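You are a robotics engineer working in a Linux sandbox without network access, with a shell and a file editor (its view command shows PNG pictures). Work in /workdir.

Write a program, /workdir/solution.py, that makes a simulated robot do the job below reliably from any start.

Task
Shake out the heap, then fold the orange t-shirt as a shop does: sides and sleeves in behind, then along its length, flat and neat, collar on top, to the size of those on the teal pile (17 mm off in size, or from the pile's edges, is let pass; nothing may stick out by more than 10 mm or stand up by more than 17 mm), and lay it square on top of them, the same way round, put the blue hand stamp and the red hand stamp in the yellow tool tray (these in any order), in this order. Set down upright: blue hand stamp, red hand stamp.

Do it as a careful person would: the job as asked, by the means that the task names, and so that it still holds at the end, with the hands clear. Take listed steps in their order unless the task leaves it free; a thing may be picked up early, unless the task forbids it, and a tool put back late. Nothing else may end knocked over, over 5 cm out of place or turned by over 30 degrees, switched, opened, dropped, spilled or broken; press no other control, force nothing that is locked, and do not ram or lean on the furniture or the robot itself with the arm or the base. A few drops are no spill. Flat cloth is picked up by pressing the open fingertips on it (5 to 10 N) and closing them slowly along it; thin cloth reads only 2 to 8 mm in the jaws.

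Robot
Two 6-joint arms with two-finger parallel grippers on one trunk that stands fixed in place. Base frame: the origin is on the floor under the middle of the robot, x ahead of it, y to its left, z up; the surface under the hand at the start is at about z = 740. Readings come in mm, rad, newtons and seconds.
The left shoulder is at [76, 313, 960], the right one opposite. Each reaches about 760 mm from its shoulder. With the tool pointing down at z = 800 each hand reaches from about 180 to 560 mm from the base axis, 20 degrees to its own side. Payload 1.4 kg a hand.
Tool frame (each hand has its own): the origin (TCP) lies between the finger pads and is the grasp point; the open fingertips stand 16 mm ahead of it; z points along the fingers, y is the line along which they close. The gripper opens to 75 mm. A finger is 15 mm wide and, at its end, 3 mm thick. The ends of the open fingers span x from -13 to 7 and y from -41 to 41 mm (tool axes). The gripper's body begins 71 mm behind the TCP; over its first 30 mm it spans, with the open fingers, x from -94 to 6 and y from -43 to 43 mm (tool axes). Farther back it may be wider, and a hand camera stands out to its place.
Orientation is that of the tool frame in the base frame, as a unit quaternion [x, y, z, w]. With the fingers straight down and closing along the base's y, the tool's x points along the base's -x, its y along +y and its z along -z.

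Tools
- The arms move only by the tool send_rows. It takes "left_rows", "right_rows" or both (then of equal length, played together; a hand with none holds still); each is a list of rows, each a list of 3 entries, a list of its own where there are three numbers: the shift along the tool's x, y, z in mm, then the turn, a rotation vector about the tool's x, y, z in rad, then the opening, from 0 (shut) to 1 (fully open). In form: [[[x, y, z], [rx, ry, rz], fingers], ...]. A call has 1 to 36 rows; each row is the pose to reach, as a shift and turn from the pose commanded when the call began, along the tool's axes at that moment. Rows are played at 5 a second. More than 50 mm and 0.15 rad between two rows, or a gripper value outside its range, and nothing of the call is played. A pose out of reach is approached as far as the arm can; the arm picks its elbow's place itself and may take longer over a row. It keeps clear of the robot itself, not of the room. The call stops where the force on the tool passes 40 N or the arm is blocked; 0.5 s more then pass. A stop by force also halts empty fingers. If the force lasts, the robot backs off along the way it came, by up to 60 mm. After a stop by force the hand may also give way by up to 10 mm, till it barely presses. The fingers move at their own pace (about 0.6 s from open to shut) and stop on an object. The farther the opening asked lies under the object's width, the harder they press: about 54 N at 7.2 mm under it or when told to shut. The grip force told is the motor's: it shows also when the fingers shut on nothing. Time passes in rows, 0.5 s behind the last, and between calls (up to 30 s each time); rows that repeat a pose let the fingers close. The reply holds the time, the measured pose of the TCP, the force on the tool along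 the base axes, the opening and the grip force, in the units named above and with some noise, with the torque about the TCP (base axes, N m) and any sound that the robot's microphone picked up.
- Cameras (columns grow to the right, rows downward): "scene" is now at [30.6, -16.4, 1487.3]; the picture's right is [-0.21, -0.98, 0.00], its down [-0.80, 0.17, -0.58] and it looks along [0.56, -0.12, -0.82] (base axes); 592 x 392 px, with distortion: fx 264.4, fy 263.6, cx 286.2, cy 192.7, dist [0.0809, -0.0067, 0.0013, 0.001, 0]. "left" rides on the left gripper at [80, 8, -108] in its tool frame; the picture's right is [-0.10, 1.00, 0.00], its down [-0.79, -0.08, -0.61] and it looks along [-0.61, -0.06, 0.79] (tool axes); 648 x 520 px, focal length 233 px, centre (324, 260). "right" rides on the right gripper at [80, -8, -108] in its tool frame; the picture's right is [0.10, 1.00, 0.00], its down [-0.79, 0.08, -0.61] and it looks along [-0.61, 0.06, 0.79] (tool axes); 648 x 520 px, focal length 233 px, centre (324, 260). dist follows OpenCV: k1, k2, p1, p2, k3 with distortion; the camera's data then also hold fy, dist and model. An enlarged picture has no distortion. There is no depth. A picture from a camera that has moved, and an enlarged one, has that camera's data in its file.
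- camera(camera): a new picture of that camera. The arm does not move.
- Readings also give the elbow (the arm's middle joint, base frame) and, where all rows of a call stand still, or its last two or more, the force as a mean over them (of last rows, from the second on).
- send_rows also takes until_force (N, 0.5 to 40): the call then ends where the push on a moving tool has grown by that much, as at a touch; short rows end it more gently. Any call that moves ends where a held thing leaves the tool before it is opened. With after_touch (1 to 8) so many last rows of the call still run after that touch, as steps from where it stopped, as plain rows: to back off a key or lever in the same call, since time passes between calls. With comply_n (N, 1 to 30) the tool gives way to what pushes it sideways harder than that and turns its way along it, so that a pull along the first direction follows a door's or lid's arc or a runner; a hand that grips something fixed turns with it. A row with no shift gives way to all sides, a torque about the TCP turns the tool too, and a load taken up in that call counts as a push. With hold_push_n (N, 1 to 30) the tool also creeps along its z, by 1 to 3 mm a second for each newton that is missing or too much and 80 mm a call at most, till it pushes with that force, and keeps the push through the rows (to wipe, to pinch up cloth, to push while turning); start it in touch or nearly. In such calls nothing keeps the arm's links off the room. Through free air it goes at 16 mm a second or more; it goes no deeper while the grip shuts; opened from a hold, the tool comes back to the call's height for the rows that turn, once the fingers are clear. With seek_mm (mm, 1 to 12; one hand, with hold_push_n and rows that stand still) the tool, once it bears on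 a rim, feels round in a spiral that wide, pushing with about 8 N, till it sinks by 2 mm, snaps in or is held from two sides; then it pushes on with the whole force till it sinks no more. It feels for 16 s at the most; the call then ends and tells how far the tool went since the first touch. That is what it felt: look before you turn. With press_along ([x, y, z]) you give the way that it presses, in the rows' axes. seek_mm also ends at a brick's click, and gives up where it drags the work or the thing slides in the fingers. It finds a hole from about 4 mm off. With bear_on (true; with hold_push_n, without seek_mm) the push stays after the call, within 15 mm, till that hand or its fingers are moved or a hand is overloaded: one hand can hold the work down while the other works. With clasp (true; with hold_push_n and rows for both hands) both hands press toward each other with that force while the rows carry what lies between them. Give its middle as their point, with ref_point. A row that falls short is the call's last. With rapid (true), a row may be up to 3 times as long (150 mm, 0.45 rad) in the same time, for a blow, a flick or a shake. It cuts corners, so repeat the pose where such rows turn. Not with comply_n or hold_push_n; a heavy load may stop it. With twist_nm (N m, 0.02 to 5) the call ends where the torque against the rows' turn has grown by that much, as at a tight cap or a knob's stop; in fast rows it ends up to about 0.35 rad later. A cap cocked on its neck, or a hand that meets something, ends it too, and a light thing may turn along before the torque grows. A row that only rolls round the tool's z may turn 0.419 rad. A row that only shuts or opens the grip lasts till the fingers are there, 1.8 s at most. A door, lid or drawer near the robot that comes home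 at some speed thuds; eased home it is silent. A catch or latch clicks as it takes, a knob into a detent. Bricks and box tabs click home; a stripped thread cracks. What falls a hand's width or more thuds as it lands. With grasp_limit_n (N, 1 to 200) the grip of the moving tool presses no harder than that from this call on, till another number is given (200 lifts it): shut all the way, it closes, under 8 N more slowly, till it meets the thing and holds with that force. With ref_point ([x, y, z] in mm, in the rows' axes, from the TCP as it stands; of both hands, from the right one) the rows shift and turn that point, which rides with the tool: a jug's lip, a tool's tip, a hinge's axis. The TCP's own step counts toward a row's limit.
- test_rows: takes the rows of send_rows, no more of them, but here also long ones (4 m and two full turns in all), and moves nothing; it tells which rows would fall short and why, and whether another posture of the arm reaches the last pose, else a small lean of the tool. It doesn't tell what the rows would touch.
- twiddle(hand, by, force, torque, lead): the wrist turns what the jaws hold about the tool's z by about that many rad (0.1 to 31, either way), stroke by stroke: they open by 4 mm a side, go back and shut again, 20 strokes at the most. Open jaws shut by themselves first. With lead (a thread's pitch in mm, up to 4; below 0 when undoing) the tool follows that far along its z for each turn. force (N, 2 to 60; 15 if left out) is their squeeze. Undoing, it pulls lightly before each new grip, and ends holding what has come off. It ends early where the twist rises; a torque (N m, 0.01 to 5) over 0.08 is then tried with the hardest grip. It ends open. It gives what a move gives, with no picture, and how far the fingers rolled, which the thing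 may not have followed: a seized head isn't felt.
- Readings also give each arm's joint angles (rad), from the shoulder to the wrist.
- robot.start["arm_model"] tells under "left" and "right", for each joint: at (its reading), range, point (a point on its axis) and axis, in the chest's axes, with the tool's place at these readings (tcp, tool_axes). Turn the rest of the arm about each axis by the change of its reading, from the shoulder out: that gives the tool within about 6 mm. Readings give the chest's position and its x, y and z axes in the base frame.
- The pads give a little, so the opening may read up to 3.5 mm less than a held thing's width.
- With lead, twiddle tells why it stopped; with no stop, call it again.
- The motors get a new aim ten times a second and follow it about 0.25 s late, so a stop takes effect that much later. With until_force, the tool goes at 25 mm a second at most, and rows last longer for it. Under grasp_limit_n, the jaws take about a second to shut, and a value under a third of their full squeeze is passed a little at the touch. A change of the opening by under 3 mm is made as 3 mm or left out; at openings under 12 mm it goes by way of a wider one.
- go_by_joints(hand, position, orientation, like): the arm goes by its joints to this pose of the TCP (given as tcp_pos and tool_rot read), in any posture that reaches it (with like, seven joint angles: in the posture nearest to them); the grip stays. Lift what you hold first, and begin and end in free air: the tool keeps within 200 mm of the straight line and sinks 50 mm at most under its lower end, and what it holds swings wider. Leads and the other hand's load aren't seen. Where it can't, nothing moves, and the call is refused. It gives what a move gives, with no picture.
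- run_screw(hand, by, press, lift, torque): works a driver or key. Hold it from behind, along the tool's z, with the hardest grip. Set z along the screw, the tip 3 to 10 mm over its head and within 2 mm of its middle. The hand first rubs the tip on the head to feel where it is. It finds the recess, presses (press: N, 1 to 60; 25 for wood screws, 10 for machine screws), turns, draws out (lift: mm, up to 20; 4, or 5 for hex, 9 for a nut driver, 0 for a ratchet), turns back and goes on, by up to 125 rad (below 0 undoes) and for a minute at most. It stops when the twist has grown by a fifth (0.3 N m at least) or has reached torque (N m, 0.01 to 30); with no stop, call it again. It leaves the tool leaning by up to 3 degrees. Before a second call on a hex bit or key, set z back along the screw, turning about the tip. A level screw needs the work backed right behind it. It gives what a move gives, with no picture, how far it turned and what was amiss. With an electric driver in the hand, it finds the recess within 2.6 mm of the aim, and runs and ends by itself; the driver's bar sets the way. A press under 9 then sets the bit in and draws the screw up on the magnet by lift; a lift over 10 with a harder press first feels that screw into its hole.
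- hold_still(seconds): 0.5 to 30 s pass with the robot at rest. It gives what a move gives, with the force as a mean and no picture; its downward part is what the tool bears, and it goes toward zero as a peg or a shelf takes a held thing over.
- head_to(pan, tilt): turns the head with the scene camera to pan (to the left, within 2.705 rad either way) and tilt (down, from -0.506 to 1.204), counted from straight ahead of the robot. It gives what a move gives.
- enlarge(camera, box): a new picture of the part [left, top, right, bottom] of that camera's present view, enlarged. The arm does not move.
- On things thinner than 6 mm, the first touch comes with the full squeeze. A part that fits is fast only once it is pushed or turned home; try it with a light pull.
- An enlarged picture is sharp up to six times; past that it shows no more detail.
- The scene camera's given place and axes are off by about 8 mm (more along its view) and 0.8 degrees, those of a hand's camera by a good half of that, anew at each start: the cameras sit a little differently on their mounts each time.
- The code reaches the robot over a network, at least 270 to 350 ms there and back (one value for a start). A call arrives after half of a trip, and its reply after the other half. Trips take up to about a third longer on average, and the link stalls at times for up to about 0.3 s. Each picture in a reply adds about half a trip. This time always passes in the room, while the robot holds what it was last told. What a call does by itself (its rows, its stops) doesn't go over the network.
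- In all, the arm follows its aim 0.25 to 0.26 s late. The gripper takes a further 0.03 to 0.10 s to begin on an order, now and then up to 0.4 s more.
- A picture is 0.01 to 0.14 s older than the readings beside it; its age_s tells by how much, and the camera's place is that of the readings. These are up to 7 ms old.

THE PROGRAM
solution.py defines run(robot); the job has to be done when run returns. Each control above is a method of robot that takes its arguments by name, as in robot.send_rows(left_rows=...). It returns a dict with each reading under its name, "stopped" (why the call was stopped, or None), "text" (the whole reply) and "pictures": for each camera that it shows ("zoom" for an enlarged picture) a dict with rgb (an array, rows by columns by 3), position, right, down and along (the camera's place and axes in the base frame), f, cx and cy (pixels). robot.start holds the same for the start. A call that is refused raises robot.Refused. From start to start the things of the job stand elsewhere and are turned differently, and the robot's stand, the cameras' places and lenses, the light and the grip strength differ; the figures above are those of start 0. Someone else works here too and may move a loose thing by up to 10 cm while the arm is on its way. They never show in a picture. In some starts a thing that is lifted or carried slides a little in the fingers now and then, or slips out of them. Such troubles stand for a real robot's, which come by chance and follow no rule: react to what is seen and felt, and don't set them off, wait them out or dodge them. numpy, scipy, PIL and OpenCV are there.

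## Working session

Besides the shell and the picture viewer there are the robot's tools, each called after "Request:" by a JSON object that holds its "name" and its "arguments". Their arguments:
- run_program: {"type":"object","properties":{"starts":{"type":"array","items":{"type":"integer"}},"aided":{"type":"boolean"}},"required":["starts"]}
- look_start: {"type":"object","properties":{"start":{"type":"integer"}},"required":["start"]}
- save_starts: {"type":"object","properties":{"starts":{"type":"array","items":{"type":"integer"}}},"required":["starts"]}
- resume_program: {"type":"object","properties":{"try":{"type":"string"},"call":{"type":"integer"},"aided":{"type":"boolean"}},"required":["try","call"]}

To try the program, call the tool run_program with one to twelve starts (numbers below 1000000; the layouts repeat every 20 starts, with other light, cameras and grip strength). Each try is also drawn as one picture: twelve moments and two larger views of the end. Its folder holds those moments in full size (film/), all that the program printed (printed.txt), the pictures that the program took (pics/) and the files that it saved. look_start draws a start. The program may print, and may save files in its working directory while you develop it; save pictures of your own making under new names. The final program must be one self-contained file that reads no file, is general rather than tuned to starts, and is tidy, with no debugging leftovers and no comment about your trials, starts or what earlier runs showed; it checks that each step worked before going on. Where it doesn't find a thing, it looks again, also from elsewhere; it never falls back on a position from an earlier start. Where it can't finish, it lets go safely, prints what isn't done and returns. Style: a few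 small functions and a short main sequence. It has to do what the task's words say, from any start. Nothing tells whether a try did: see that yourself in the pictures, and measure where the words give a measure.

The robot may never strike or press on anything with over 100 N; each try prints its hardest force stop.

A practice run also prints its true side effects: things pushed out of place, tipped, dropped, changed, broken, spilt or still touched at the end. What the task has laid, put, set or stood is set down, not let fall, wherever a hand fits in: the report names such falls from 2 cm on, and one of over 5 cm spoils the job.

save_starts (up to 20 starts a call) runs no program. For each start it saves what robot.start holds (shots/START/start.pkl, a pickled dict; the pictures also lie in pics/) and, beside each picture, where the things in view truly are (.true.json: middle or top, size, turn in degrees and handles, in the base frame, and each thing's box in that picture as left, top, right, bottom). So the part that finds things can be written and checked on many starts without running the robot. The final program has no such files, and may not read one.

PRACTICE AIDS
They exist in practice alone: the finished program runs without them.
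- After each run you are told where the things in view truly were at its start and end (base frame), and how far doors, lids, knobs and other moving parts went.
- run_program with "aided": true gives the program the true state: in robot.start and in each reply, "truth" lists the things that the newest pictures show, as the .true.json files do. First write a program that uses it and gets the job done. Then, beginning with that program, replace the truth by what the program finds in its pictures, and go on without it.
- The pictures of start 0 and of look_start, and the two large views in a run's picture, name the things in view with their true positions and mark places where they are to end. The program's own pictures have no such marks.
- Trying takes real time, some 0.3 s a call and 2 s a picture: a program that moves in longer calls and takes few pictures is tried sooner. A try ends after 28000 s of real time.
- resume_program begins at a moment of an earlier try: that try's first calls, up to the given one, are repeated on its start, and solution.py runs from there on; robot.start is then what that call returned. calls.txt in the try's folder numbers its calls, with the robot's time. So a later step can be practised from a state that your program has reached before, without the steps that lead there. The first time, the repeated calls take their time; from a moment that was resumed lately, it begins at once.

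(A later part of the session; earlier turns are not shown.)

```bash
cd /workdir && ls && wc -l src/*.py && cat src/a_core.py
```

```text
build.py
exp
pics
runs
shots
solution.py
src
start0
tmp
  261 src/a_core.py
  262 src/b_see.py
  237 src/c_shake.py
  157 src/d_fold.py
   63 src/dev.py
   95 src/e_stamps.py
   17 src/f_main.py
 1092 total
"""Shake out the orange t-shirt, fold it, lay it on the teal pile and stand both stamps in the tray.

Lengths are in mm. Places are those of the fingertips, in the base frame as the head camera sees it.
"""
import contextlib
import copy
from collections import namedtuple

import cv2
import numpy as np
from scipy import ndimage, optimize, stats
from scipy.spatial.transform import Rotation as Rot

SIDE = {"left": 1, "right": -1}
SHOULDER = {"left": np.array([60.0, 300, 960]), "right": np.array([60.0, -300, 960])}
TIP = np.array([-2.0, 0, 16])                   # fingertips in the tool frame
CAMERA = np.array([80.0, 0, -108])              # hand camera in the tool frame
OPEN = 75.0
TABLE, CLOTH, PILE_TOP = 740.0, 744.0, 790.0    # heights
MAT, HANDLE, KNOB = 749.0, 779.0, 786.0         # heights of a stamp's foot, its handle's middle and its knob
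TRAY_FLOOR, TRAY_RIM = 753.0, 779.0
PACK = (229, 189)                               # length and width of a folded shirt
PILE_LAYERS, PILE_AREA = (759, 782), 36100      # heights of the pile's two shirts, area that both cover
WORK_AREA = (170, 790, -420, 260)               # x from, x to, y from, y to
STOCK_AREA = (170, 790, 60, 580)
WHOLE_TABLE = (170, 900, -420, 800)

Goal = namedtuple("Goal", "place turn gap", defaults=(None, None, None))
REST = {"rows": 1}


class Mishap(Exception):
    """A step did not come out as it should."""


def vec(*parts):
    return np.hstack(parts).astype(float)


def unit(v):
    return np.asarray(v, float) / np.linalg.norm(v)


def along(angle):
    return vec(np.cos(angle), np.sin(angle))


def bearing(v):
    return np.arctan2(v[1], v[0])


def leftward(v):
    return vec(-v[1], v[0])


# ---------------------------------------------------------------- what the arms can reach

def leaning(v):
    """Rotation that swings fingers which point down toward v, by |v| rad."""
    return Rot.from_rotvec([v[1], -v[0], 0])


def down(yaw=0.0, lean=(0, 0)):
    return leaning(lean) * Rot.from_euler("z", yaw) * Rot.from_euler("y", np.pi)


def outward(hand, place):
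    return unit(place[:2] - SHOULDER[hand][:2])


def posture(hand, place, turn):
    """The room (rad) left to the nearest joint limit, and the places of elbow and wrist joints."""
    x, y, z = turn.as_matrix().T
    wrist = place - 42 * x - 182.4 * z
    out = vec(outward(hand, wrist), 0)
    side = vec(leftward(out), 0)
    pitch = np.arctan2(z @ out, -z[2])
    knuckle = wrist - 73.7 * (np.sin(pitch) * out - vec(0, 0, np.cos(pitch)))
    root = SHOULDER[hand] + 20 * out
    far, high = (knuckle - root) @ out, (knuckle - root)[2]
    span, upper, fore = np.hypot(far, high), 264.0, 252.2
    bend = np.pi + 0.24 - np.arccos(np.clip((upper**2 + fore**2 - span**2) / (2 * upper * fore), -1, 1))
    lift = np.arctan2(far, high) - np.arccos(np.clip((upper**2 + span**2 - fore**2) / (2 * upper * span), -1, 1))
    level = side - z * (z @ side)
    room = min((514 - span) / 200, 2.0 - abs(bearing(out)), lift + 1.536, 2.06 - lift, 3.054 - bend,
               1.536 - abs(np.pi - pitch - lift - bend), 1.536 - abs(np.arcsin(np.clip(z @ side, -1, 1))),
               2.06 - abs(np.arctan2(level @ x, level @ y)))
    return room, (root + upper * (np.sin(lift) * out + vec(0, 0, np.cos(lift))), knuckle, wrist)


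def reachable(hand, place, turn, room=0.04):
    """The turn, leaned away from the shoulder no more than the arm needs to get there."""
    out, best = outward(hand, place), (-9, turn)
    for lean in np.arange(0, 1.9, 0.02):
        leaned = leaning(lean * out) * turn
        left = posture(hand, place, leaned)[0]
        if left > room:
            return leaned
        best = max(best, (left, leaned), key=lambda option: option[0])
    return best[1]


def pressing(hand, spot):
    """How far beyond a spot on the table the soft arm has to aim, to press on it with some newtons and not slide."""
    far = np.linalg.norm(spot - SHOULDER[hand][:2])
    return -(5.5 + far**2 / 13000) * vec(min(0.5, (far / 850)**2) * outward(hand, spot), 1)


def hand_clearance(place, turn):
    """Distance of gripper and hand camera from the robot's base plate and the table."""
    parts = np.array([(*CAMERA, 16), (6, 54, -69, 0), (6, -54, -69, 0), (-94, 43, -71, 0),
                      (-94, -43, -71, 0), (-44, 0, -130, 30), (-44, 0, -166, 30)], float)
    x, _, z = (place + turn.apply(parts[:, :3] - TIP)).T
    return (np.minimum(np.maximum(x - 175, z - 853), z - TABLE) - parts[:, 3]).min()


def arm_clearance(left, right):
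    """Distance between the two arms, each given as (place, turn)."""
    def links(hand, place, turn):
        x, _, z = turn.as_matrix().T
        elbow, knuckle, wrist = posture(hand, place, turn)[1]
        palm = place - 42 * x - 95 * z
        ends = np.array([(elbow, knuckle), (knuckle, wrist), (wrist, palm), (palm, place - 25 * z),
                         (place + 82 * x - 124 * z, place + 30 * x - 110 * z)])
        return ends[:, :1] + (ends[:, 1:] - ends[:, :1]) * np.linspace(0, 1, 8)[:, None]
    radius = vec(75, 85, 60, 25, 30)
    apart = links("left", *left)[:, None, :, None] - links("right", *right)[None, :, None, :]
    return (np.linalg.norm(apart, axis=-1).min((2, 3)) - radius[:, None] - radius).min()


def pinch_options(hand, spot, line, dip):
    """Ways (cost, turn) to stand both fingertips on the table, closing as nearly as may be along the line."""
    place, facing, options = vec(spot, TABLE), bearing(outward(hand, spot)), []
    for skew in np.arange(-1.5, 1.51, 0.1):
        outer = along(bearing(line) + skew)
        yaw = facing + (bearing(outer) - facing) % np.pi - np.pi / 2
        for lean in (0, 0.25, -0.25, 0.5, -0.5, 0.7):
            turn = reachable(hand, place, down(yaw, lean * along(yaw) - dip * outer), 0.08)
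            jaw, clear = turn.apply([0, 1, 0]), hand_clearance(place, turn)
            if posture(hand, place, turn)[0] > 0.07 and abs(jaw[2] * np.sign(jaw[:2] @ outer) + dip) < 0.07 and clear > 5:
                options.append((abs(skew) + 0.3 * abs(lean) + 0.02 * max(0, 30 - clear), turn))
    if not options:
        raise Mishap("the cloth lies out of reach")
    return sorted(options, key=lambda option: option[0])[:14]


def pinch_poses(spots, dip):
    """For {hand: (spot, closing line)} the poses {hand: (spot, turn)} that keep the arms apart."""
    options = {hand: pinch_options(hand, *spots[hand], dip) for hand in spots}
    if len(spots) == 1:
        return {hand: (spots[hand][0], options[hand][0][1]) for hand in spots}
    left, right = (vec(spots[hand][0], CLOTH) for hand in SIDE)
    _, *turns = min(((a + b + 0.05 * max(0, 15 - arm_clearance((left, one), (right, two))), one, two)
                     for a, one in options["left"] for b, two in options["right"]), key=lambda pair: pair[0])
    return {hand: (spots[hand][0], turn) for hand, turn in zip(SIDE, turns)}


# ---------------------------------------------------------------- moving

def blend(a, b, share):
    return Goal(a.place + (b.place - a.place) * share,
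                a.turn * Rot.from_rotvec((a.turn.inv() * b.turn).as_rotvec() * share), b.gap)


def row_count(a, b, step, swing):
    return max(int(np.ceil(max(np.linalg.norm(a[hand].place - b[hand].place) / step,
                               (a[hand].turn.inv() * b[hand].turn).magnitude() / swing, 1e-6))) for hand in a)


class Rig:
    """The robot, moved to absolute fingertip goals, and what has been learned about its cameras."""

    def __init__(self, robot):
        self.robot, self.state = robot, robot.start
        self.offset = {hand: np.zeros(3) for hand in SIDE}      # arm readings less head camera's view
        self.mount = {hand: np.zeros(3) for hand in SIDE}       # error of a hand camera's place
        self.nearer = 0.0                                       # error of the head camera's place along its view
        self.grey = {}                                          # each camera's colour of grey
        self.aim = {hand: Goal(*self.reading(hand), OPEN) for hand in SIDE}
        self.wish = {hand: self.aim[hand].turn for hand in SIDE}

    def call(self, name, **arguments):
        reply = getattr(self.robot, name)(**arguments)
        if "left_tcp_pos" in reply:
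            self.state = reply
        return reply

    def reading(self, hand):
        turn = Rot.from_quat(self.state[hand + "_tool_rot"])
        return self.state[hand + "_tcp_pos"] + turn.apply(TIP), turn

    def place(self, hand):
        return self.reading(hand)[0] - self.offset[hand]

    def goal(self, hand):
        return self.aim[hand].place - self.offset[hand]

    def gap(self, hand):
        return self.state[hand + "_finger_gap"]

    def shifted(self, shift, hands=SIDE, **pace):
        return {**{hand: Goal(self.goal(hand) + shift) for hand in hands}, **pace}

    def plan(self, legs, hands, speed):
        now = {hand: self.aim[hand]._replace(turn=self.wish[hand]) for hand in hands}
        rows = [{hand: self.aim[hand] for hand in hands}]
        for leg in legs:
            end = dict(now)
            for hand in set(leg) & set(hands):
                place, turn, gap = leg[hand]
                end[hand] = Goal(now[hand].place if place is None else place + self.offset[hand],
                                 now[hand].turn if turn is None else turn, now[hand].gap if gap is None else gap)
            count = max(leg.get("rows", 1), row_count(now, end, leg.get("step", 46), 0.145 * speed))
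            for i in range(1, count + 1):
                row = {hand: blend(now[hand], end[hand], i / count) for hand in hands}
                row = {hand: goal._replace(turn=reachable(hand, *goal[:2])) for hand, goal in row.items()}
                last, parts = rows[-1], row_count(rows[-1], row, 47 * speed, 0.145 * speed)
                rows += [{hand: blend(last[hand], row[hand], (j + 1) / parts) for hand in hands} for j in range(parts)]
            now = end
        self.wish.update({hand: now[hand].turn for hand in hands})
        return rows[1:]

    def move(self, *legs, **options):
        """Goes through the legs: {hand: Goal}, with "step" (mm a row) or "rows" (at least) for the pace."""
        hands = [hand for hand in SIDE if any(hand in leg for leg in legs)]
        rows = self.plan(legs, hands, 3 if options.get("rapid") else 1)
        for first in range(0, len(rows), 36):
            batch, arguments = rows[first:first + 36], {}
            for hand in hands:
                start, back = self.aim[hand].place, self.aim[hand].turn.inv()
                arguments[hand + "_rows"] = [
                    [(back.apply(place - turn.apply(TIP) - start) + TIP).tolist(),
                     (back * turn).as_rotvec().tolist(), gap / OPEN] for place, turn, gap in (row[hand] for row in batch)]
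            reply = self.call("send_rows", **arguments, **options)
            self.aim.update(batch[-1])
            show(self, hands)  #dbg
            if reply["stopped"] or "out of reach" in reply["text"]:
                for hand in hands:
                    self.aim[hand] = Goal(*self.reading(hand), 0 if self.gap(hand) < 12 else self.gap(hand))
                    self.wish[hand] = self.aim[hand].turn
                raise Mishap(f"a move was cut short ({reply['stopped'] or 'out of reach'})")

    def settle(self, places, axes=(1, 1, 1)):
        """Takes out the lag by which the soft joints come to rest off {hand: place}."""
        for _ in range(2):
            miss = {hand: (place - self.place(hand)) * axes for hand, place in places.items()}
            leg = {hand: Goal(self.goal(hand) + 0.9 * miss[hand]) for hand in miss if np.linalg.norm(miss[hand]) > 3}
            if not leg:
                return
            self.move(leg, REST)


def parked(hand):
    place = vec(305, SIDE[hand] * 400, 965) if hand == "right" else vec(310, 540, 965)
    return Goal(place, down(bearing(outward(hand, place)), 0.3 * outward(hand, place)), OPEN)


def park(rig, hands=SIDE):
    rig.move({hand: parked(hand) for hand in hands})
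```

```bash
cd /workdir && cat src/b_see.py src/c_shake.py
```

```text
# ---------------------------------------------------------------- seeing

COLOURS = {     # tests on log(red / green) and log(green / blue)
    "orange": lambda a, b: (a > 0.25) & (a > b) & (a < 0.9) & (b > 0.03),
    "teal": lambda a, b: (a < -0.25) & (b > -0.22) & (b < 0.15),
    "yellow": lambda a, b: (b > 0.9) & (a > 0) & (a < 0.45),
    "blue": lambda a, b: (a < -0.15) & (b < -0.25),
    "red": lambda a, b: (a > 0.45) & (b < 0.4 * a),
}


def log_colour(rgb):
    light = np.log(cv2.GaussianBlur(rgb.astype(np.float32), (0, 0), 0.8) + 4)
    return light[..., :2] - light[..., 1:], light[..., 1]


def grey_of(rgb):
    tint, light = log_colour(rgb)
    return np.median(tint[(np.abs(tint).max(-1) < 0.25) & (light > np.percentile(light, 30))], 0)


def project(picture, points):
    ray = np.asarray(points, float) - picture["position"]
    depth = np.maximum(ray @ picture["along"], 1e-3)
    x, y = ray @ picture["right"] / depth, ray @ picture["down"] / depth
    if picture.get("dist") is not None:
        (k1, k2, p1, p2, k3), r = picture["dist"], x * x + y * y
        gain = 1 + k1 * r + k2 * r**2 + k3 * r**3
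        x, y = x * gain + 2 * p1 * x * y + p2 * (r + 2 * x * x), y * gain + p1 * (r + 2 * y * y) + 2 * p2 * x * y
    return np.stack([picture["cx"] + picture["f"] * x, picture["cy"] + picture.get("fy", picture["f"]) * y], -1)


def largest(mask):
    count, labels, sizes, _ = cv2.connectedComponentsWithStats(mask.astype(np.uint8))
    return labels == 1 + sizes[1:, cv2.CC_STAT_AREA].argmax() if count > 1 else mask


class Map:
    """A picture as seen from above on the plane at height z; rows run along x and columns along y."""
    CELL = 1.5

    def __init__(self, picture, area, z):
        self.picture, self.origin, self.z = picture, vec(area[0], area[2]), z
        self.xy = np.stack(np.meshgrid(np.arange(*area[:2], self.CELL), np.arange(*area[2:], self.CELL), indexing="ij"), -1)
        self.pixel = project(picture, np.dstack([self.xy, np.full(self.xy.shape[:2], z)])).astype(np.float32)
        self.seen = self.warp(picture.get("free", np.ones(picture["rgb"].shape[:2]))) > 0.5
        tint, light = log_colour(picture["rgb"])
        self.tint, self.light = np.moveaxis(tint - picture["grey"], -1, 0), self.warp(light)

    def warp(self, layer):
        return cv2.remap(layer.astype(np.float32), self.pixel, None, cv2.INTER_LINEAR)

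    def mask(self, colour):
        return self.warp(COLOURS[colour](*self.tint)) > 0.5

    def thing(self, colour):
        """The largest patch of that colour, without its holes."""
        return ndimage.binary_fill_holes(largest(ndimage.binary_opening(self.mask(colour) & self.seen, np.ones((2, 2)))))

    def area(self, mask):
        return mask.sum() * self.CELL**2

    def sample(self, layer, points):
        cells = np.moveaxis((points - self.origin) / self.CELL, -1, 0)
        return ndimage.map_coordinates(layer.astype(np.float32), cells, order=1)

    def moved(self, shift):
        other = copy.copy(self)
        other.origin, other.xy, other.edge, other.middle = (part + shift for part in (self.origin, self.xy, self.edge, self.middle))
        return other

    def outline(self, mask):
        contours = cv2.findContours(mask.astype(np.uint8), cv2.RETR_EXTERNAL, cv2.CHAIN_APPROX_NONE)[0]
        return self.origin + max(contours, key=len)[:, 0, ::-1] * self.CELL


def around(spot, reach):
    return spot[0] - reach, spot[0] + reach, spot[1] - reach, spot[1] + reach


def head_picture(rig, area, heights=(TABLE, PILE_TOP)):
    corners = project(rig.scene, [(x, y, z) for x in area[:2] for y in area[2:] for z in heights])
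    size = vec(rig.scene["rgb"].shape[1::-1]) - 1
    box = vec(np.clip(corners.min(0), 0, size), np.clip(corners.max(0), 0, size)).astype(int).tolist()
    picture = rig.call("enlarge", camera="scene", box=box)["pictures"]["zoom"]
    return {**picture, "grey": rig.grey.get("scene"), "position": picture["position"] + rig.nearer * rig.scene["along"]}


def hand_picture(rig, hand):
    """The hand camera's picture in the head camera's frame, with the part that the gripper leaves free."""
    picture = rig.call("camera", camera=hand)["pictures"][hand]
    turn = rig.reading(hand)[1]
    picture = {**picture, "grey": rig.grey.get(hand), "free": np.ones(picture["rgb"].shape[:2], np.uint8),
               "position": picture["position"] + turn.apply(rig.mount[hand]) - rig.offset[hand]}
    half = rig.gap(hand) / 2
    shapes = [[(x, side * (half + y), z) for x, y, z in ((8, -2, 19), (8, 7, 19), (-14, -2, 19), (12, -3, -72),
                                                         (12, 45, -72), (-40, -3, -72), (-40, 45, -72))] for side in (1, -1)]
    for shape in shapes:
        pixels = project(picture, rig.place(hand) + turn.apply(np.array(shape) - TIP))
        cv2.fillConvexPoly(picture["free"], cv2.convexHull(pixels.astype(np.int32)), 0)
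    picture["free"][int(picture["cy"] + 0.3 * picture["f"]):] = 0
    return picture


def fingertip_pixel(picture, expected):
    """The point of the dark finger that reaches up into the picture near the expected pixel."""
    left, top = np.round(expected).astype(int) - 28
    patch = cv2.GaussianBlur(picture["rgb"].max(-1).astype(np.float32), (0, 0), 0.8)[top:top + 74, left:left + 57]
    rows, columns = np.nonzero(largest(patch < np.mean(np.percentile(patch, [8, 75]))))
    return vec(left + columns[rows <= rows.min() + 2].mean(), top + rows.min())


def calibrate_hand(rig, hand):
    """Sets the hand camera's place right by the two fingertips; False where they do not show clearly."""
    picture, turn = hand_picture(rig, hand), rig.reading(hand)[1]
    rig.grey[hand] = grey_of(picture["rgb"][:int(picture["cy"])])
    tips = rig.place(hand) + turn.apply([vec(4, side * (rig.gap(hand) / 2 + 2.5), 16) - TIP for side in (1, -1)])
    seen = [fingertip_pixel(picture, pixel) for pixel in project(picture, tips)]
    fit = optimize.least_squares(lambda shift: (project(picture, tips - shift) - seen).ravel(), np.zeros(3))
    note("tips", hand, fit.x, fit.fun)  #dbg
    if np.abs(fit.fun).max() > 1.6 or np.linalg.norm(fit.x) > 22:
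        return False
    rig.mount[hand] += turn.inv().apply(fit.x)
    return True


def aim_head(rig, pan):
    rig.call("head_to", pan=pan, tilt=1.05)
    rig.scene = rig.call("camera", camera="scene")["pictures"]["scene"]


def calibrate(rig):
    """Sets the hand cameras right over bare table, and the head camera's distance by the pile's known size."""
    hands = list(SIDE)
    for x, y in ((440, 0), (480, -50), (380, 30)):
        if hands:
            rig.move({hand: Goal(vec(x, y + (30 if hand == "left" else -200), 950), down(), OPEN) for hand in hands}, REST)
            hands = [hand for hand in hands if not calibrate_hand(rig, hand)]
    park(rig)
    aim_head(rig, 0.0)
    rig.grey["scene"] = grey_of(head_picture(rig, WORK_AREA)["rgb"])
    pile = look(rig, "teal", PILE_LAYERS, STOCK_AREA)
    scale = np.sqrt(pile.area(pile.shape) / PILE_AREA)
    rig.nearer = np.clip((1 - 1 / scale) * (PILE_TOP - rig.scene["position"][2]) / rig.scene["along"][2], -60, 60)
    note("scale", f"{scale:.3f}", rig.nearer)  #dbg


def look(rig, colour="orange", heights=(CLOTH,), area=WORK_AREA, least=8000):
    """Map with the largest thing of a colour, cut to what it covers at all the heights; else it looks about."""
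    for pan in (None, 0.4, -0.4, 0.0):
        if pan is not None:
            area = WHOLE_TABLE
            aim_head(rig, pan)
        picture = head_picture(rig, area)
        views = [Map(picture, area, z) for z in heights]
        view = views[-1]
        view.shape = np.logical_and.reduce([layer.thing(colour) for layer in views])
        if view.area(view.shape) > least:
            view.edge, view.middle = view.outline(view.shape), view.xy[view.shape].mean(0)
            return view
    raise Mishap(f"nothing {colour} is to be seen")


def shift_seen(rig, hand, view, spot, colour="orange", spread=28, reach=36):
    """How far from the head camera's view the hand camera sees the thing round the spot, and the share that differs."""
    close = Map(hand_picture(rig, hand), around(spot, 2 * spread + reach), view.z)
    border = int(reach / Map.CELL)
    cells = close.xy[border:-border, border:-border]
    weight = np.exp(-((cells - spot)**2).sum(-1) / (2 * spread**2)).astype(np.float32)
    known = close.seen.astype(np.float32)
    agree = cv2.matchTemplate((2 * close.mask(colour).astype(np.float32) - 1) * known,
                              (2 * view.sample(view.shape, cells) - 1) * weight, cv2.TM_CCORR)
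    total = cv2.matchTemplate(known, weight, cv2.TM_CCORR)
    differ = np.where(total > 0.3 * weight.sum(), 0.5 - 0.5 * agree / np.maximum(total, 1), 1)
    shifts = (np.moveaxis(np.indices(differ.shape), 0, -1) - border) * Map.CELL
    best = np.unravel_index((differ + 0.03 * (shifts**2).sum(-1) / reach**2).argmin(), differ.shape)
    note("register", hand, shifts[best], "differ", f"{differ[best]:.3f}", "offset", rig.offset[hand], "hand off spot", rig.place(hand)[:2] - spot - shifts[best])  #dbg
    draw(close, "reg" + hand[0], [spot + shifts[best], rig.place(hand)], [view.edge + shifts[best]], 2)  #dbg
    return shifts[best], differ[best]


def face_up(view):
    """Whether the line of white lettering shows beyond the round badge, as on a front with its hem farthest."""
    redness, x = view.warp(view.tint[0]), view.xy[..., 0]
    white = ((np.abs(view.xy[..., 1] - view.middle[1]) < 90) & (x > view.edge[:, 0].min()) & (x < view.edge[:, 0].max())
             & (redness < 0.7 * np.median(redness[view.shape])) & (view.light > np.median(view.light[view.shape]) + 0.2))
    rows = np.flatnonzero(white.sum(1) > 4)
    note("lettering", len(rows) and white[rows[rows > rows[-1] - 20]].any(0).sum() * Map.CELL)  #dbg
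    return len(rows) > 0 and white[rows[rows > rows[-1] - 20]].any(0).sum() * Map.CELL > 75


class Frame:
    """Shirt coordinates: u runs from the collar's peaks toward the hem, v to the left of that."""

    def __init__(self, origin, angle):
        self.origin, self.angle = origin, angle
        self.axes = np.array([along(angle), leftward(along(angle))])

    def at(self, u, v, *z):
        return vec(self.origin + vec(u, v) @ self.axes, *z)

    def local(self, points):
        return (points - self.origin) @ self.axes.T

    def span(self, edge, axis, stations):
        """Least and greatest u (axis 0) or v (axis 1) of an outline, at each station of the other coordinate."""
        points = self.local(edge)
        cuts = [points[np.abs(points[:, 1 - axis] - station) < 3, axis] for station in stations]
        if any(len(cut) == 0 for cut in cuts):
            raise Mishap("the shirt does not lie as expected")
        return np.array([(cut.min(), cut.max()) for cut in cuts])

    def fitted(self, edge, stations):
        """This frame moved onto the outline: midway between its sides at the stations, and to its collar."""
        frame = self
        for _ in range(2):
            slope, middle = stats.theilslopes(frame.span(edge, 1, stations).mean(1), stations, method="joint")[:2]
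            frame = Frame(frame.at(0, middle), frame.angle + np.arctan(slope))
            peaks = [frame.span(edge, 0, side * np.arange(30, 71, 5))[:, 0].min() for side in (1, -1)]
            frame = Frame(frame.at(np.mean(peaks), 0), frame.angle)
        return frame


def farthest(edge, near, direction, within):
    points = edge[np.linalg.norm(edge - near, axis=1) < within]
    if len(points) == 0:
        raise Mishap("the cloth is not where it was left")
    return points[points @ direction > (points @ direction).max() - 1.5].mean(0)


def find_hem(view):
    """The left and right corner and the outward normal of a far edge that is as long and square as the hem; or None."""
    best = (0.0, None, None)
    deep, wide = np.meshgrid(np.arange(-72, 25, 6.0), np.arange(-180, 181, 6.0), indexing="ij")
    inside, outside = (deep < -10) & (np.abs(wide) < 142), (deep > 10) | (np.abs(wide) > 172)
    corner, points = 1 + 3 * (np.abs(wide) > 110), view.edge[::6]
    for first in points:
        for second in points[(np.abs(np.linalg.norm(points - first, axis=1) - 305) < 25) & (points[:, 1] < first[1] - 230)]:
            across = unit(first - second)
            cloth = view.sample(view.shape, (first + second) / 2 - deep[..., None] * leftward(across) + wide[..., None] * across)
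            score = min(np.average(cloth[inside], weights=corner[inside]), 1 - np.average(cloth[outside], weights=corner[outside]))
            best = max(best, (score, first, second), key=lambda found: found[0])
    score, first, second = best
    note("hem score", f"{score:.3f}", first, second)  #dbg
    if score < 0.93:
        return None
    across = unit(first - second)
    out = -leftward(across)
    return farthest(view.edge, first, unit(out + across), 35), farthest(view.edge, second, unit(out - across), 35), out


def stitched(view, left, right, out):
    """Whether the dark line of the hem's seam runs along both halves of that edge, so that it is not tucked under."""
    depth = np.arange(-45, 16.0)
    cuts = (left + (right - left) * np.linspace(0.08, 0.92, 60)[:, None])[:, None] + depth[:, None] * out
    cuts = cuts + ndimage.gaussian_filter1d(view.sample(view.shape, cuts).sum(1) - 45, 3, mode="nearest")[:, None, None] * out
    dip = view.sample(view.light, cuts) - (view.sample(view.light, cuts + 4 * out) + view.sample(view.light, cuts - 4 * out)) / 2
    halves = np.median(dip.reshape(2, 30, -1), 1)[:, (depth > -28) & (depth < -8)].min(1)
    note("stitch", (halves * 100).round())  #dbg
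    return halves.max() < -0.035


# ---------------------------------------------------------------- handling cloth

def press_and_close(rig, view, hand, spot, level):
    """Presses the open fingertips on the spot and closes them slowly; with a view, the hand's camera guides them."""
    steep = rig.aim[hand].turn.apply(unit(CAMERA - TIP))[2]

    def miss(trust):
        if view and trust and steep > 0.27:
            shift, differ = shift_seen(rig, hand, view, spot)
            if differ > 0.25:
                raise Mishap("the cloth is not where it was seen")
            rig.offset[hand][:2] += trust * shift
        return vec(spot - rig.place(hand)[:2], 0)

    sink, rise, error = pressing(hand, spot), [], miss(steep > 0.6)
    touch = vec(rig.goal(hand)[:2], level)
    for trust in (1, 0.7, 0.6):
        touch += error * (0.8 if rise else 1)
        rig.move(*rise, {hand: Goal(touch + (0, 0, 24))}, {hand: Goal(touch + (0, 0, 9))},
                 {hand: Goal(touch + sink), "step": 5}, REST)
        rig.offset[hand][2] = np.clip(rig.reading(hand)[0][2] - level, -14, 14)
        error = miss(trust)
        touch = vec((rig.goal(hand) - sink)[:2], level)
        if np.linalg.norm(error) < 6 or not view:
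            break
        rise = [{hand: Goal(touch + (0, 0, 28))}]
    closing = [{hand: Goal(touch + sink - (0, 0, 1 - gap / 30), gap=gap)} for gap in np.arange(rig.aim[hand].gap - 7, 12, -7)]
    rig.move({hand: Goal(touch + sink), "step": 5}, *closing, {hand: Goal(gap=0)}, REST, {hand: Goal(touch)})
    note("pinched", hand, "miss", error[:2], "z", rig.place(hand)[2], "gap", rig.gap(hand), "offset", rig.offset[hand], "view", steep)  #dbg


def pinch(rig, choose, gap=38, thickness=(1.2, 12), height=CLOTH, dips=(0.14, 0.26, 0.05), turns=None):
    """Pinches the cloth up at the {hand: (spot, closing line)} that choose(view) gives; gives {hand: (spot, turn)}.

    After a miss it looks anew and dips the outer finger differently. Only at a thin edge can the hand cameras guide it.
    """
    for dip in dips:
        view = look(rig, heights=(height,))
        spots = choose(view)
        poses = {hand: (spots[hand][0], turns[hand]) for hand in turns} if turns else pinch_poses(spots, dip)
        level = {hand: TABLE + 1 + max(turn.apply([x, y, 0])[2] for x in (-5, 5) for y in (-gap / 2, gap / 2))
                 for hand, (_, turn) in poses.items()}
        draw(view, "pinch", [spot for spot, _ in poses.values()]); tell()  #dbg
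        try:
            for hand in poses:
                rig.offset[hand][2] = 0
            rig.move({hand: Goal(vec(max(spot[0], 300), spot[1] + SIDE[hand] * 60, 890), turn, gap) for hand, (spot, turn) in poses.items()},
                     *[{hand: Goal(vec(spot, level[hand] + above)) for hand, (spot, _) in poses.items()} for above in (90, 26)], REST)
            for hand, (spot, _) in poses.items():
                press_and_close(rig, view if height == CLOTH else None, hand, spot, level[hand])
                if not thickness[0] < rig.gap(hand) < thickness[1]:
                    raise Mishap(f"the {hand} hand did not get hold of the cloth")
            return poses
        except Mishap as mishap:
            print("Mishap in pinch:", mishap)  #dbg
            let_go(rig, poses)
    raise Mishap("the cloth could not be pinched up")


def holding(rig):
    return [hand for hand in SIDE if rig.aim[hand].gap == 0 and rig.gap(hand) > 0.5]


def check_hold(rig, hands=SIDE):
    if not set(hands) <= set(holding(rig)):
        raise Mishap("the cloth slipped from the fingers")


def let_go(rig, hands=SIDE):
    """Opens the hands where they are, lifts them off and parks them; arms that hinder each other first move apart."""
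    for _ in range(3):
        with contextlib.suppress(Mishap):
            return rig.move({hand: Goal(gap=max(36, rig.aim[hand].gap)) for hand in hands}, REST, rig.shifted(vec(0, 0, 40), hands, rows=2),
                            {hand: Goal(vec(rig.goal(hand)[:2], max(900, rig.goal(hand)[2] + 40))) for hand in hands},
                            {hand: parked(hand) for hand in hands})
        for hand in hands:
            with contextlib.suppress(Mishap):
                rig.move(rig.shifted(vec(0, SIDE[hand] * 60, 10), [hand], rows=3))
    raise Mishap("the hands cannot get clear")


def pair(x, y, z, width, turn=0.0, toe=None, **pace):
    """Both hands, so far apart about a middle, on a line that is turned from the y axis."""
    half = vec(leftward(along(turn)) * width / 2, 0)
    return {**{hand: Goal(vec(x, y, z) + side * half, None if toe is None else down(turn / 2 - side * toe))
               for hand, side in SIDE.items()}, **pace}


def shake(rig, x, y, z, width):
    rig.move(*[pair(x + swing, y, z, width, step=140) for swing in (60, -60, 60, -60, 60, -60, 0)], {"rows": 3}, rapid=True)
    check_hold(rig)


def hang(rig, x, y, z, width, widest):
    """Lifts the held cloth clear, draws it taut and shakes it; gives the distance between the hands."""
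    apart = rig.goal("left") - rig.goal("right")
    turn, start = bearing(apart) - np.pi / 2, np.linalg.norm(apart)
    rig.move(rig.shifted(vec(0, 0, 70), rows=3), pair(400, y + 30 * abs(turn), 1000, min(start, width), 0.55 * turn, 0.3),
             pair(x, y, z, width, toe=0.25))
    check_hold(rig)
    while width < widest:
        width += 30
        rig.move(pair(x, y, z, width), REST)
        pull = sum(side * (rig.goal(hand) - rig.place(hand))[1] for hand, side in SIDE.items())
        if pull > 17:
            width -= pull - 10
            break
    shake(rig, x, y, z, width)
    return width


def lay_down(rig, y, width, way=1):
    """Draws the hanging cloth down flat, with its lower edge farthest from the robot."""
    if way == 0:
        rig.move(pair(620, y, 1130, width), pair(560, y, 1040, width), pair(330, y, 830, width), pair(270, y, 770, width, toe=0.7))
    if way == 1:
        rig.move(pair(620, y, 1140, width), pair(545, y, 1030, width, step=140), pair(340, y, 845, width, step=100),
                 pair(270, y, 770, width, toe=0.7), rapid=True)
    if way == 2:
        rig.move(pair(620, y, 1090, width), pair(330, y, 830, width), pair(270, y, 770, width, toe=0.7))


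def put_down(rig, y):
    """After a mishap: lays cloth that still hangs from a hand on the table, and parks the empty hands."""
    if any(rig.place(hand)[2] > 900 for hand in holding(rig)):
        y -= 110 * sum(SIDE[hand] for hand in holding(rig))
        with contextlib.suppress(Mishap):
            rig.move(pair(400, y, 1170, 300, toe=0.25))
            lay_down(rig, y, 300)
    if len(holding(rig)) < 2:
        let_go(rig, [hand for hand in SIDE if hand not in holding(rig)])


def outermost(view, directions):
    """For {hand: direction} the spots just inside the outline's farthest point in that direction."""
    return {hand: (farthest(view.edge, view.middle, out, 999) - 11 * out, out) for hand, out in directions.items()}


def heap_ends(view):
    apart = np.linalg.norm(view.edge[:, None] - view.edge[None], axis=-1)
    ends = sorted(view.edge[list(np.unravel_index(apart.argmax(), apart.shape))], key=lambda end: -end @ vec(0.3, 1))
    return outermost(view, {hand: side * unit(ends[0] - ends[1]) for hand, side in SIDE.items()})


def sleeve_tips(view):
    return outermost(view, {hand: unit(vec(-0.2, side)) for hand, side in SIDE.items()})


def hem_corners(view):
    hem = find_hem(view)
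    if not hem:
        raise Mishap("the hem does not lie free")
    across = unit(hem[0] - hem[1])
    return {hand: (corner - 9 * side * across - 9 * hem[2], unit(side * across + 0.3 * hem[2]))
            for (hand, side), corner in zip(SIDE.items(), hem)}


def turn_round(rig):
    """Lays the held edge down along x and takes it again with the hands exchanged."""
    def turned(y, z, turn):
        leg = pair(405, y, z, 290, turn, 0.3)
        return {**leg, "left": Goal(leg["left"].place, down(-0.5 * turn, (0, -0.5)))}

    def ends(view):
        outs = {hand: unit(vec(side, 0.7)) for hand, side in SIDE.items()}
        return {hand: (farthest(view.edge, left_at[hand], out, 70) - 12 * out, out) for hand, out in outs.items()}

    rig.move(rig.shifted(vec(30, 0, 70), rows=3), pair(420, -130, 1120, 340, 0.0, 0.3), {"rows": 3}, turned(-160, 1080, 0.8),
             turned(-150, 940, 1.2), turned(-70, 830, 1.5), turned(15, 775, 1.57), turned(25, 760, 1.57))
    left_at = {"left": rig.place("right")[:2], "right": rig.place("left")[:2]}
    let_go(rig)
    pinch(rig, ends)


def lay_flat(rig, lane):
    """Swings the hanging shirt down on its face, collar first, till it lies open; gives its frame."""
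    def over(u, z, **pace):
        return pair(*lane.at(u, 0), z, 300, lane.angle, **pace)

    for attempt in range(3):
        if attempt:
            rig.move(over(380, 830), over(200, 1100), over(100, 1250))
            shake(rig, *lane.at(100, 0), 1250, 300)
        rig.move(over(170, 1240), {"rows": 2}, over(-20, 1200, step=100), over(95, 1060, step=110),
                 over(380, 810, step=110), over(418, 758), rapid=True)
        check_hold(rig)
        view = look(rig)
        frame = lane.fitted(view.edge, np.arange(220, 361, 20))
        width = np.median(np.diff(frame.span(view.edge, 1, np.arange(220, 361, 20))))
        length = np.mean([frame.local(rig.place(hand)[:2])[0] for hand in SIDE])
        reach = frame.local(view.edge)[:, 1]
        draw(view, "flat", [frame.at(0, 0), frame.at(436, 0), rig.place("left"), rig.place("right")]); tell(); note("flat", frame.origin, frame.angle, "width", width, "length", length, "sleeves", reach.max(), reach.min(), "area", view.area(view.shape))  #dbg
        if face_up(view):
            break
        if 310 < width < 340 and length > 405 and min(reach.max(), -reach.min()) > (185 if attempt else 215):
            let_go(rig)
            return frame
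    raise Mishap("the shirt does not lie flat on its face")


def open_up(rig, y, choose):
    """Shakes the shirt and lays it down, from hold to hold, till it lies on its face with the hem free."""
    older, tucked = "right", 0
    for _ in range(12):
        try:
            if not holding(rig):
                pinch(rig, choose)
            elif len(holding(rig)) == 1:
                older, = holding(rig)
                pinch(rig, lambda view: outermost(view, {hand: vec(1, 0) for hand in SIDE if hand != older}))
            lay_down(rig, y, hang(rig, 400, y, 1170, 340, 460))
            view = look(rig)
            draw(view, "laid"); tell()  #dbg
            hem = find_hem(view)
            if hem and face_up(view):
                turn_round(rig)
            elif hem and stitched(view, *hem):
                return let_go(rig)
            elif hem and tucked < 2:
                tucked += 1
            else:
                tucked = 0
                let_go(rig, [older])
        except Mishap as mishap:
            print("Mishap in open_up:", mishap)  #dbg
            put_down(rig, y)
    raise Mishap("the shirt does not come open")


def shake_out(rig, lane, choose):
    """Takes the shirt from a heap to lying flat on its face; choose(view) says where it is first taken up."""
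    open_up(rig, max(lane.origin[1] - 25, -110), choose)
    pinch(rig, hem_corners)
    hang(rig, 330, lane.origin[1] + 10, 1250, 240, 300)
    return lay_flat(rig, lane)
```

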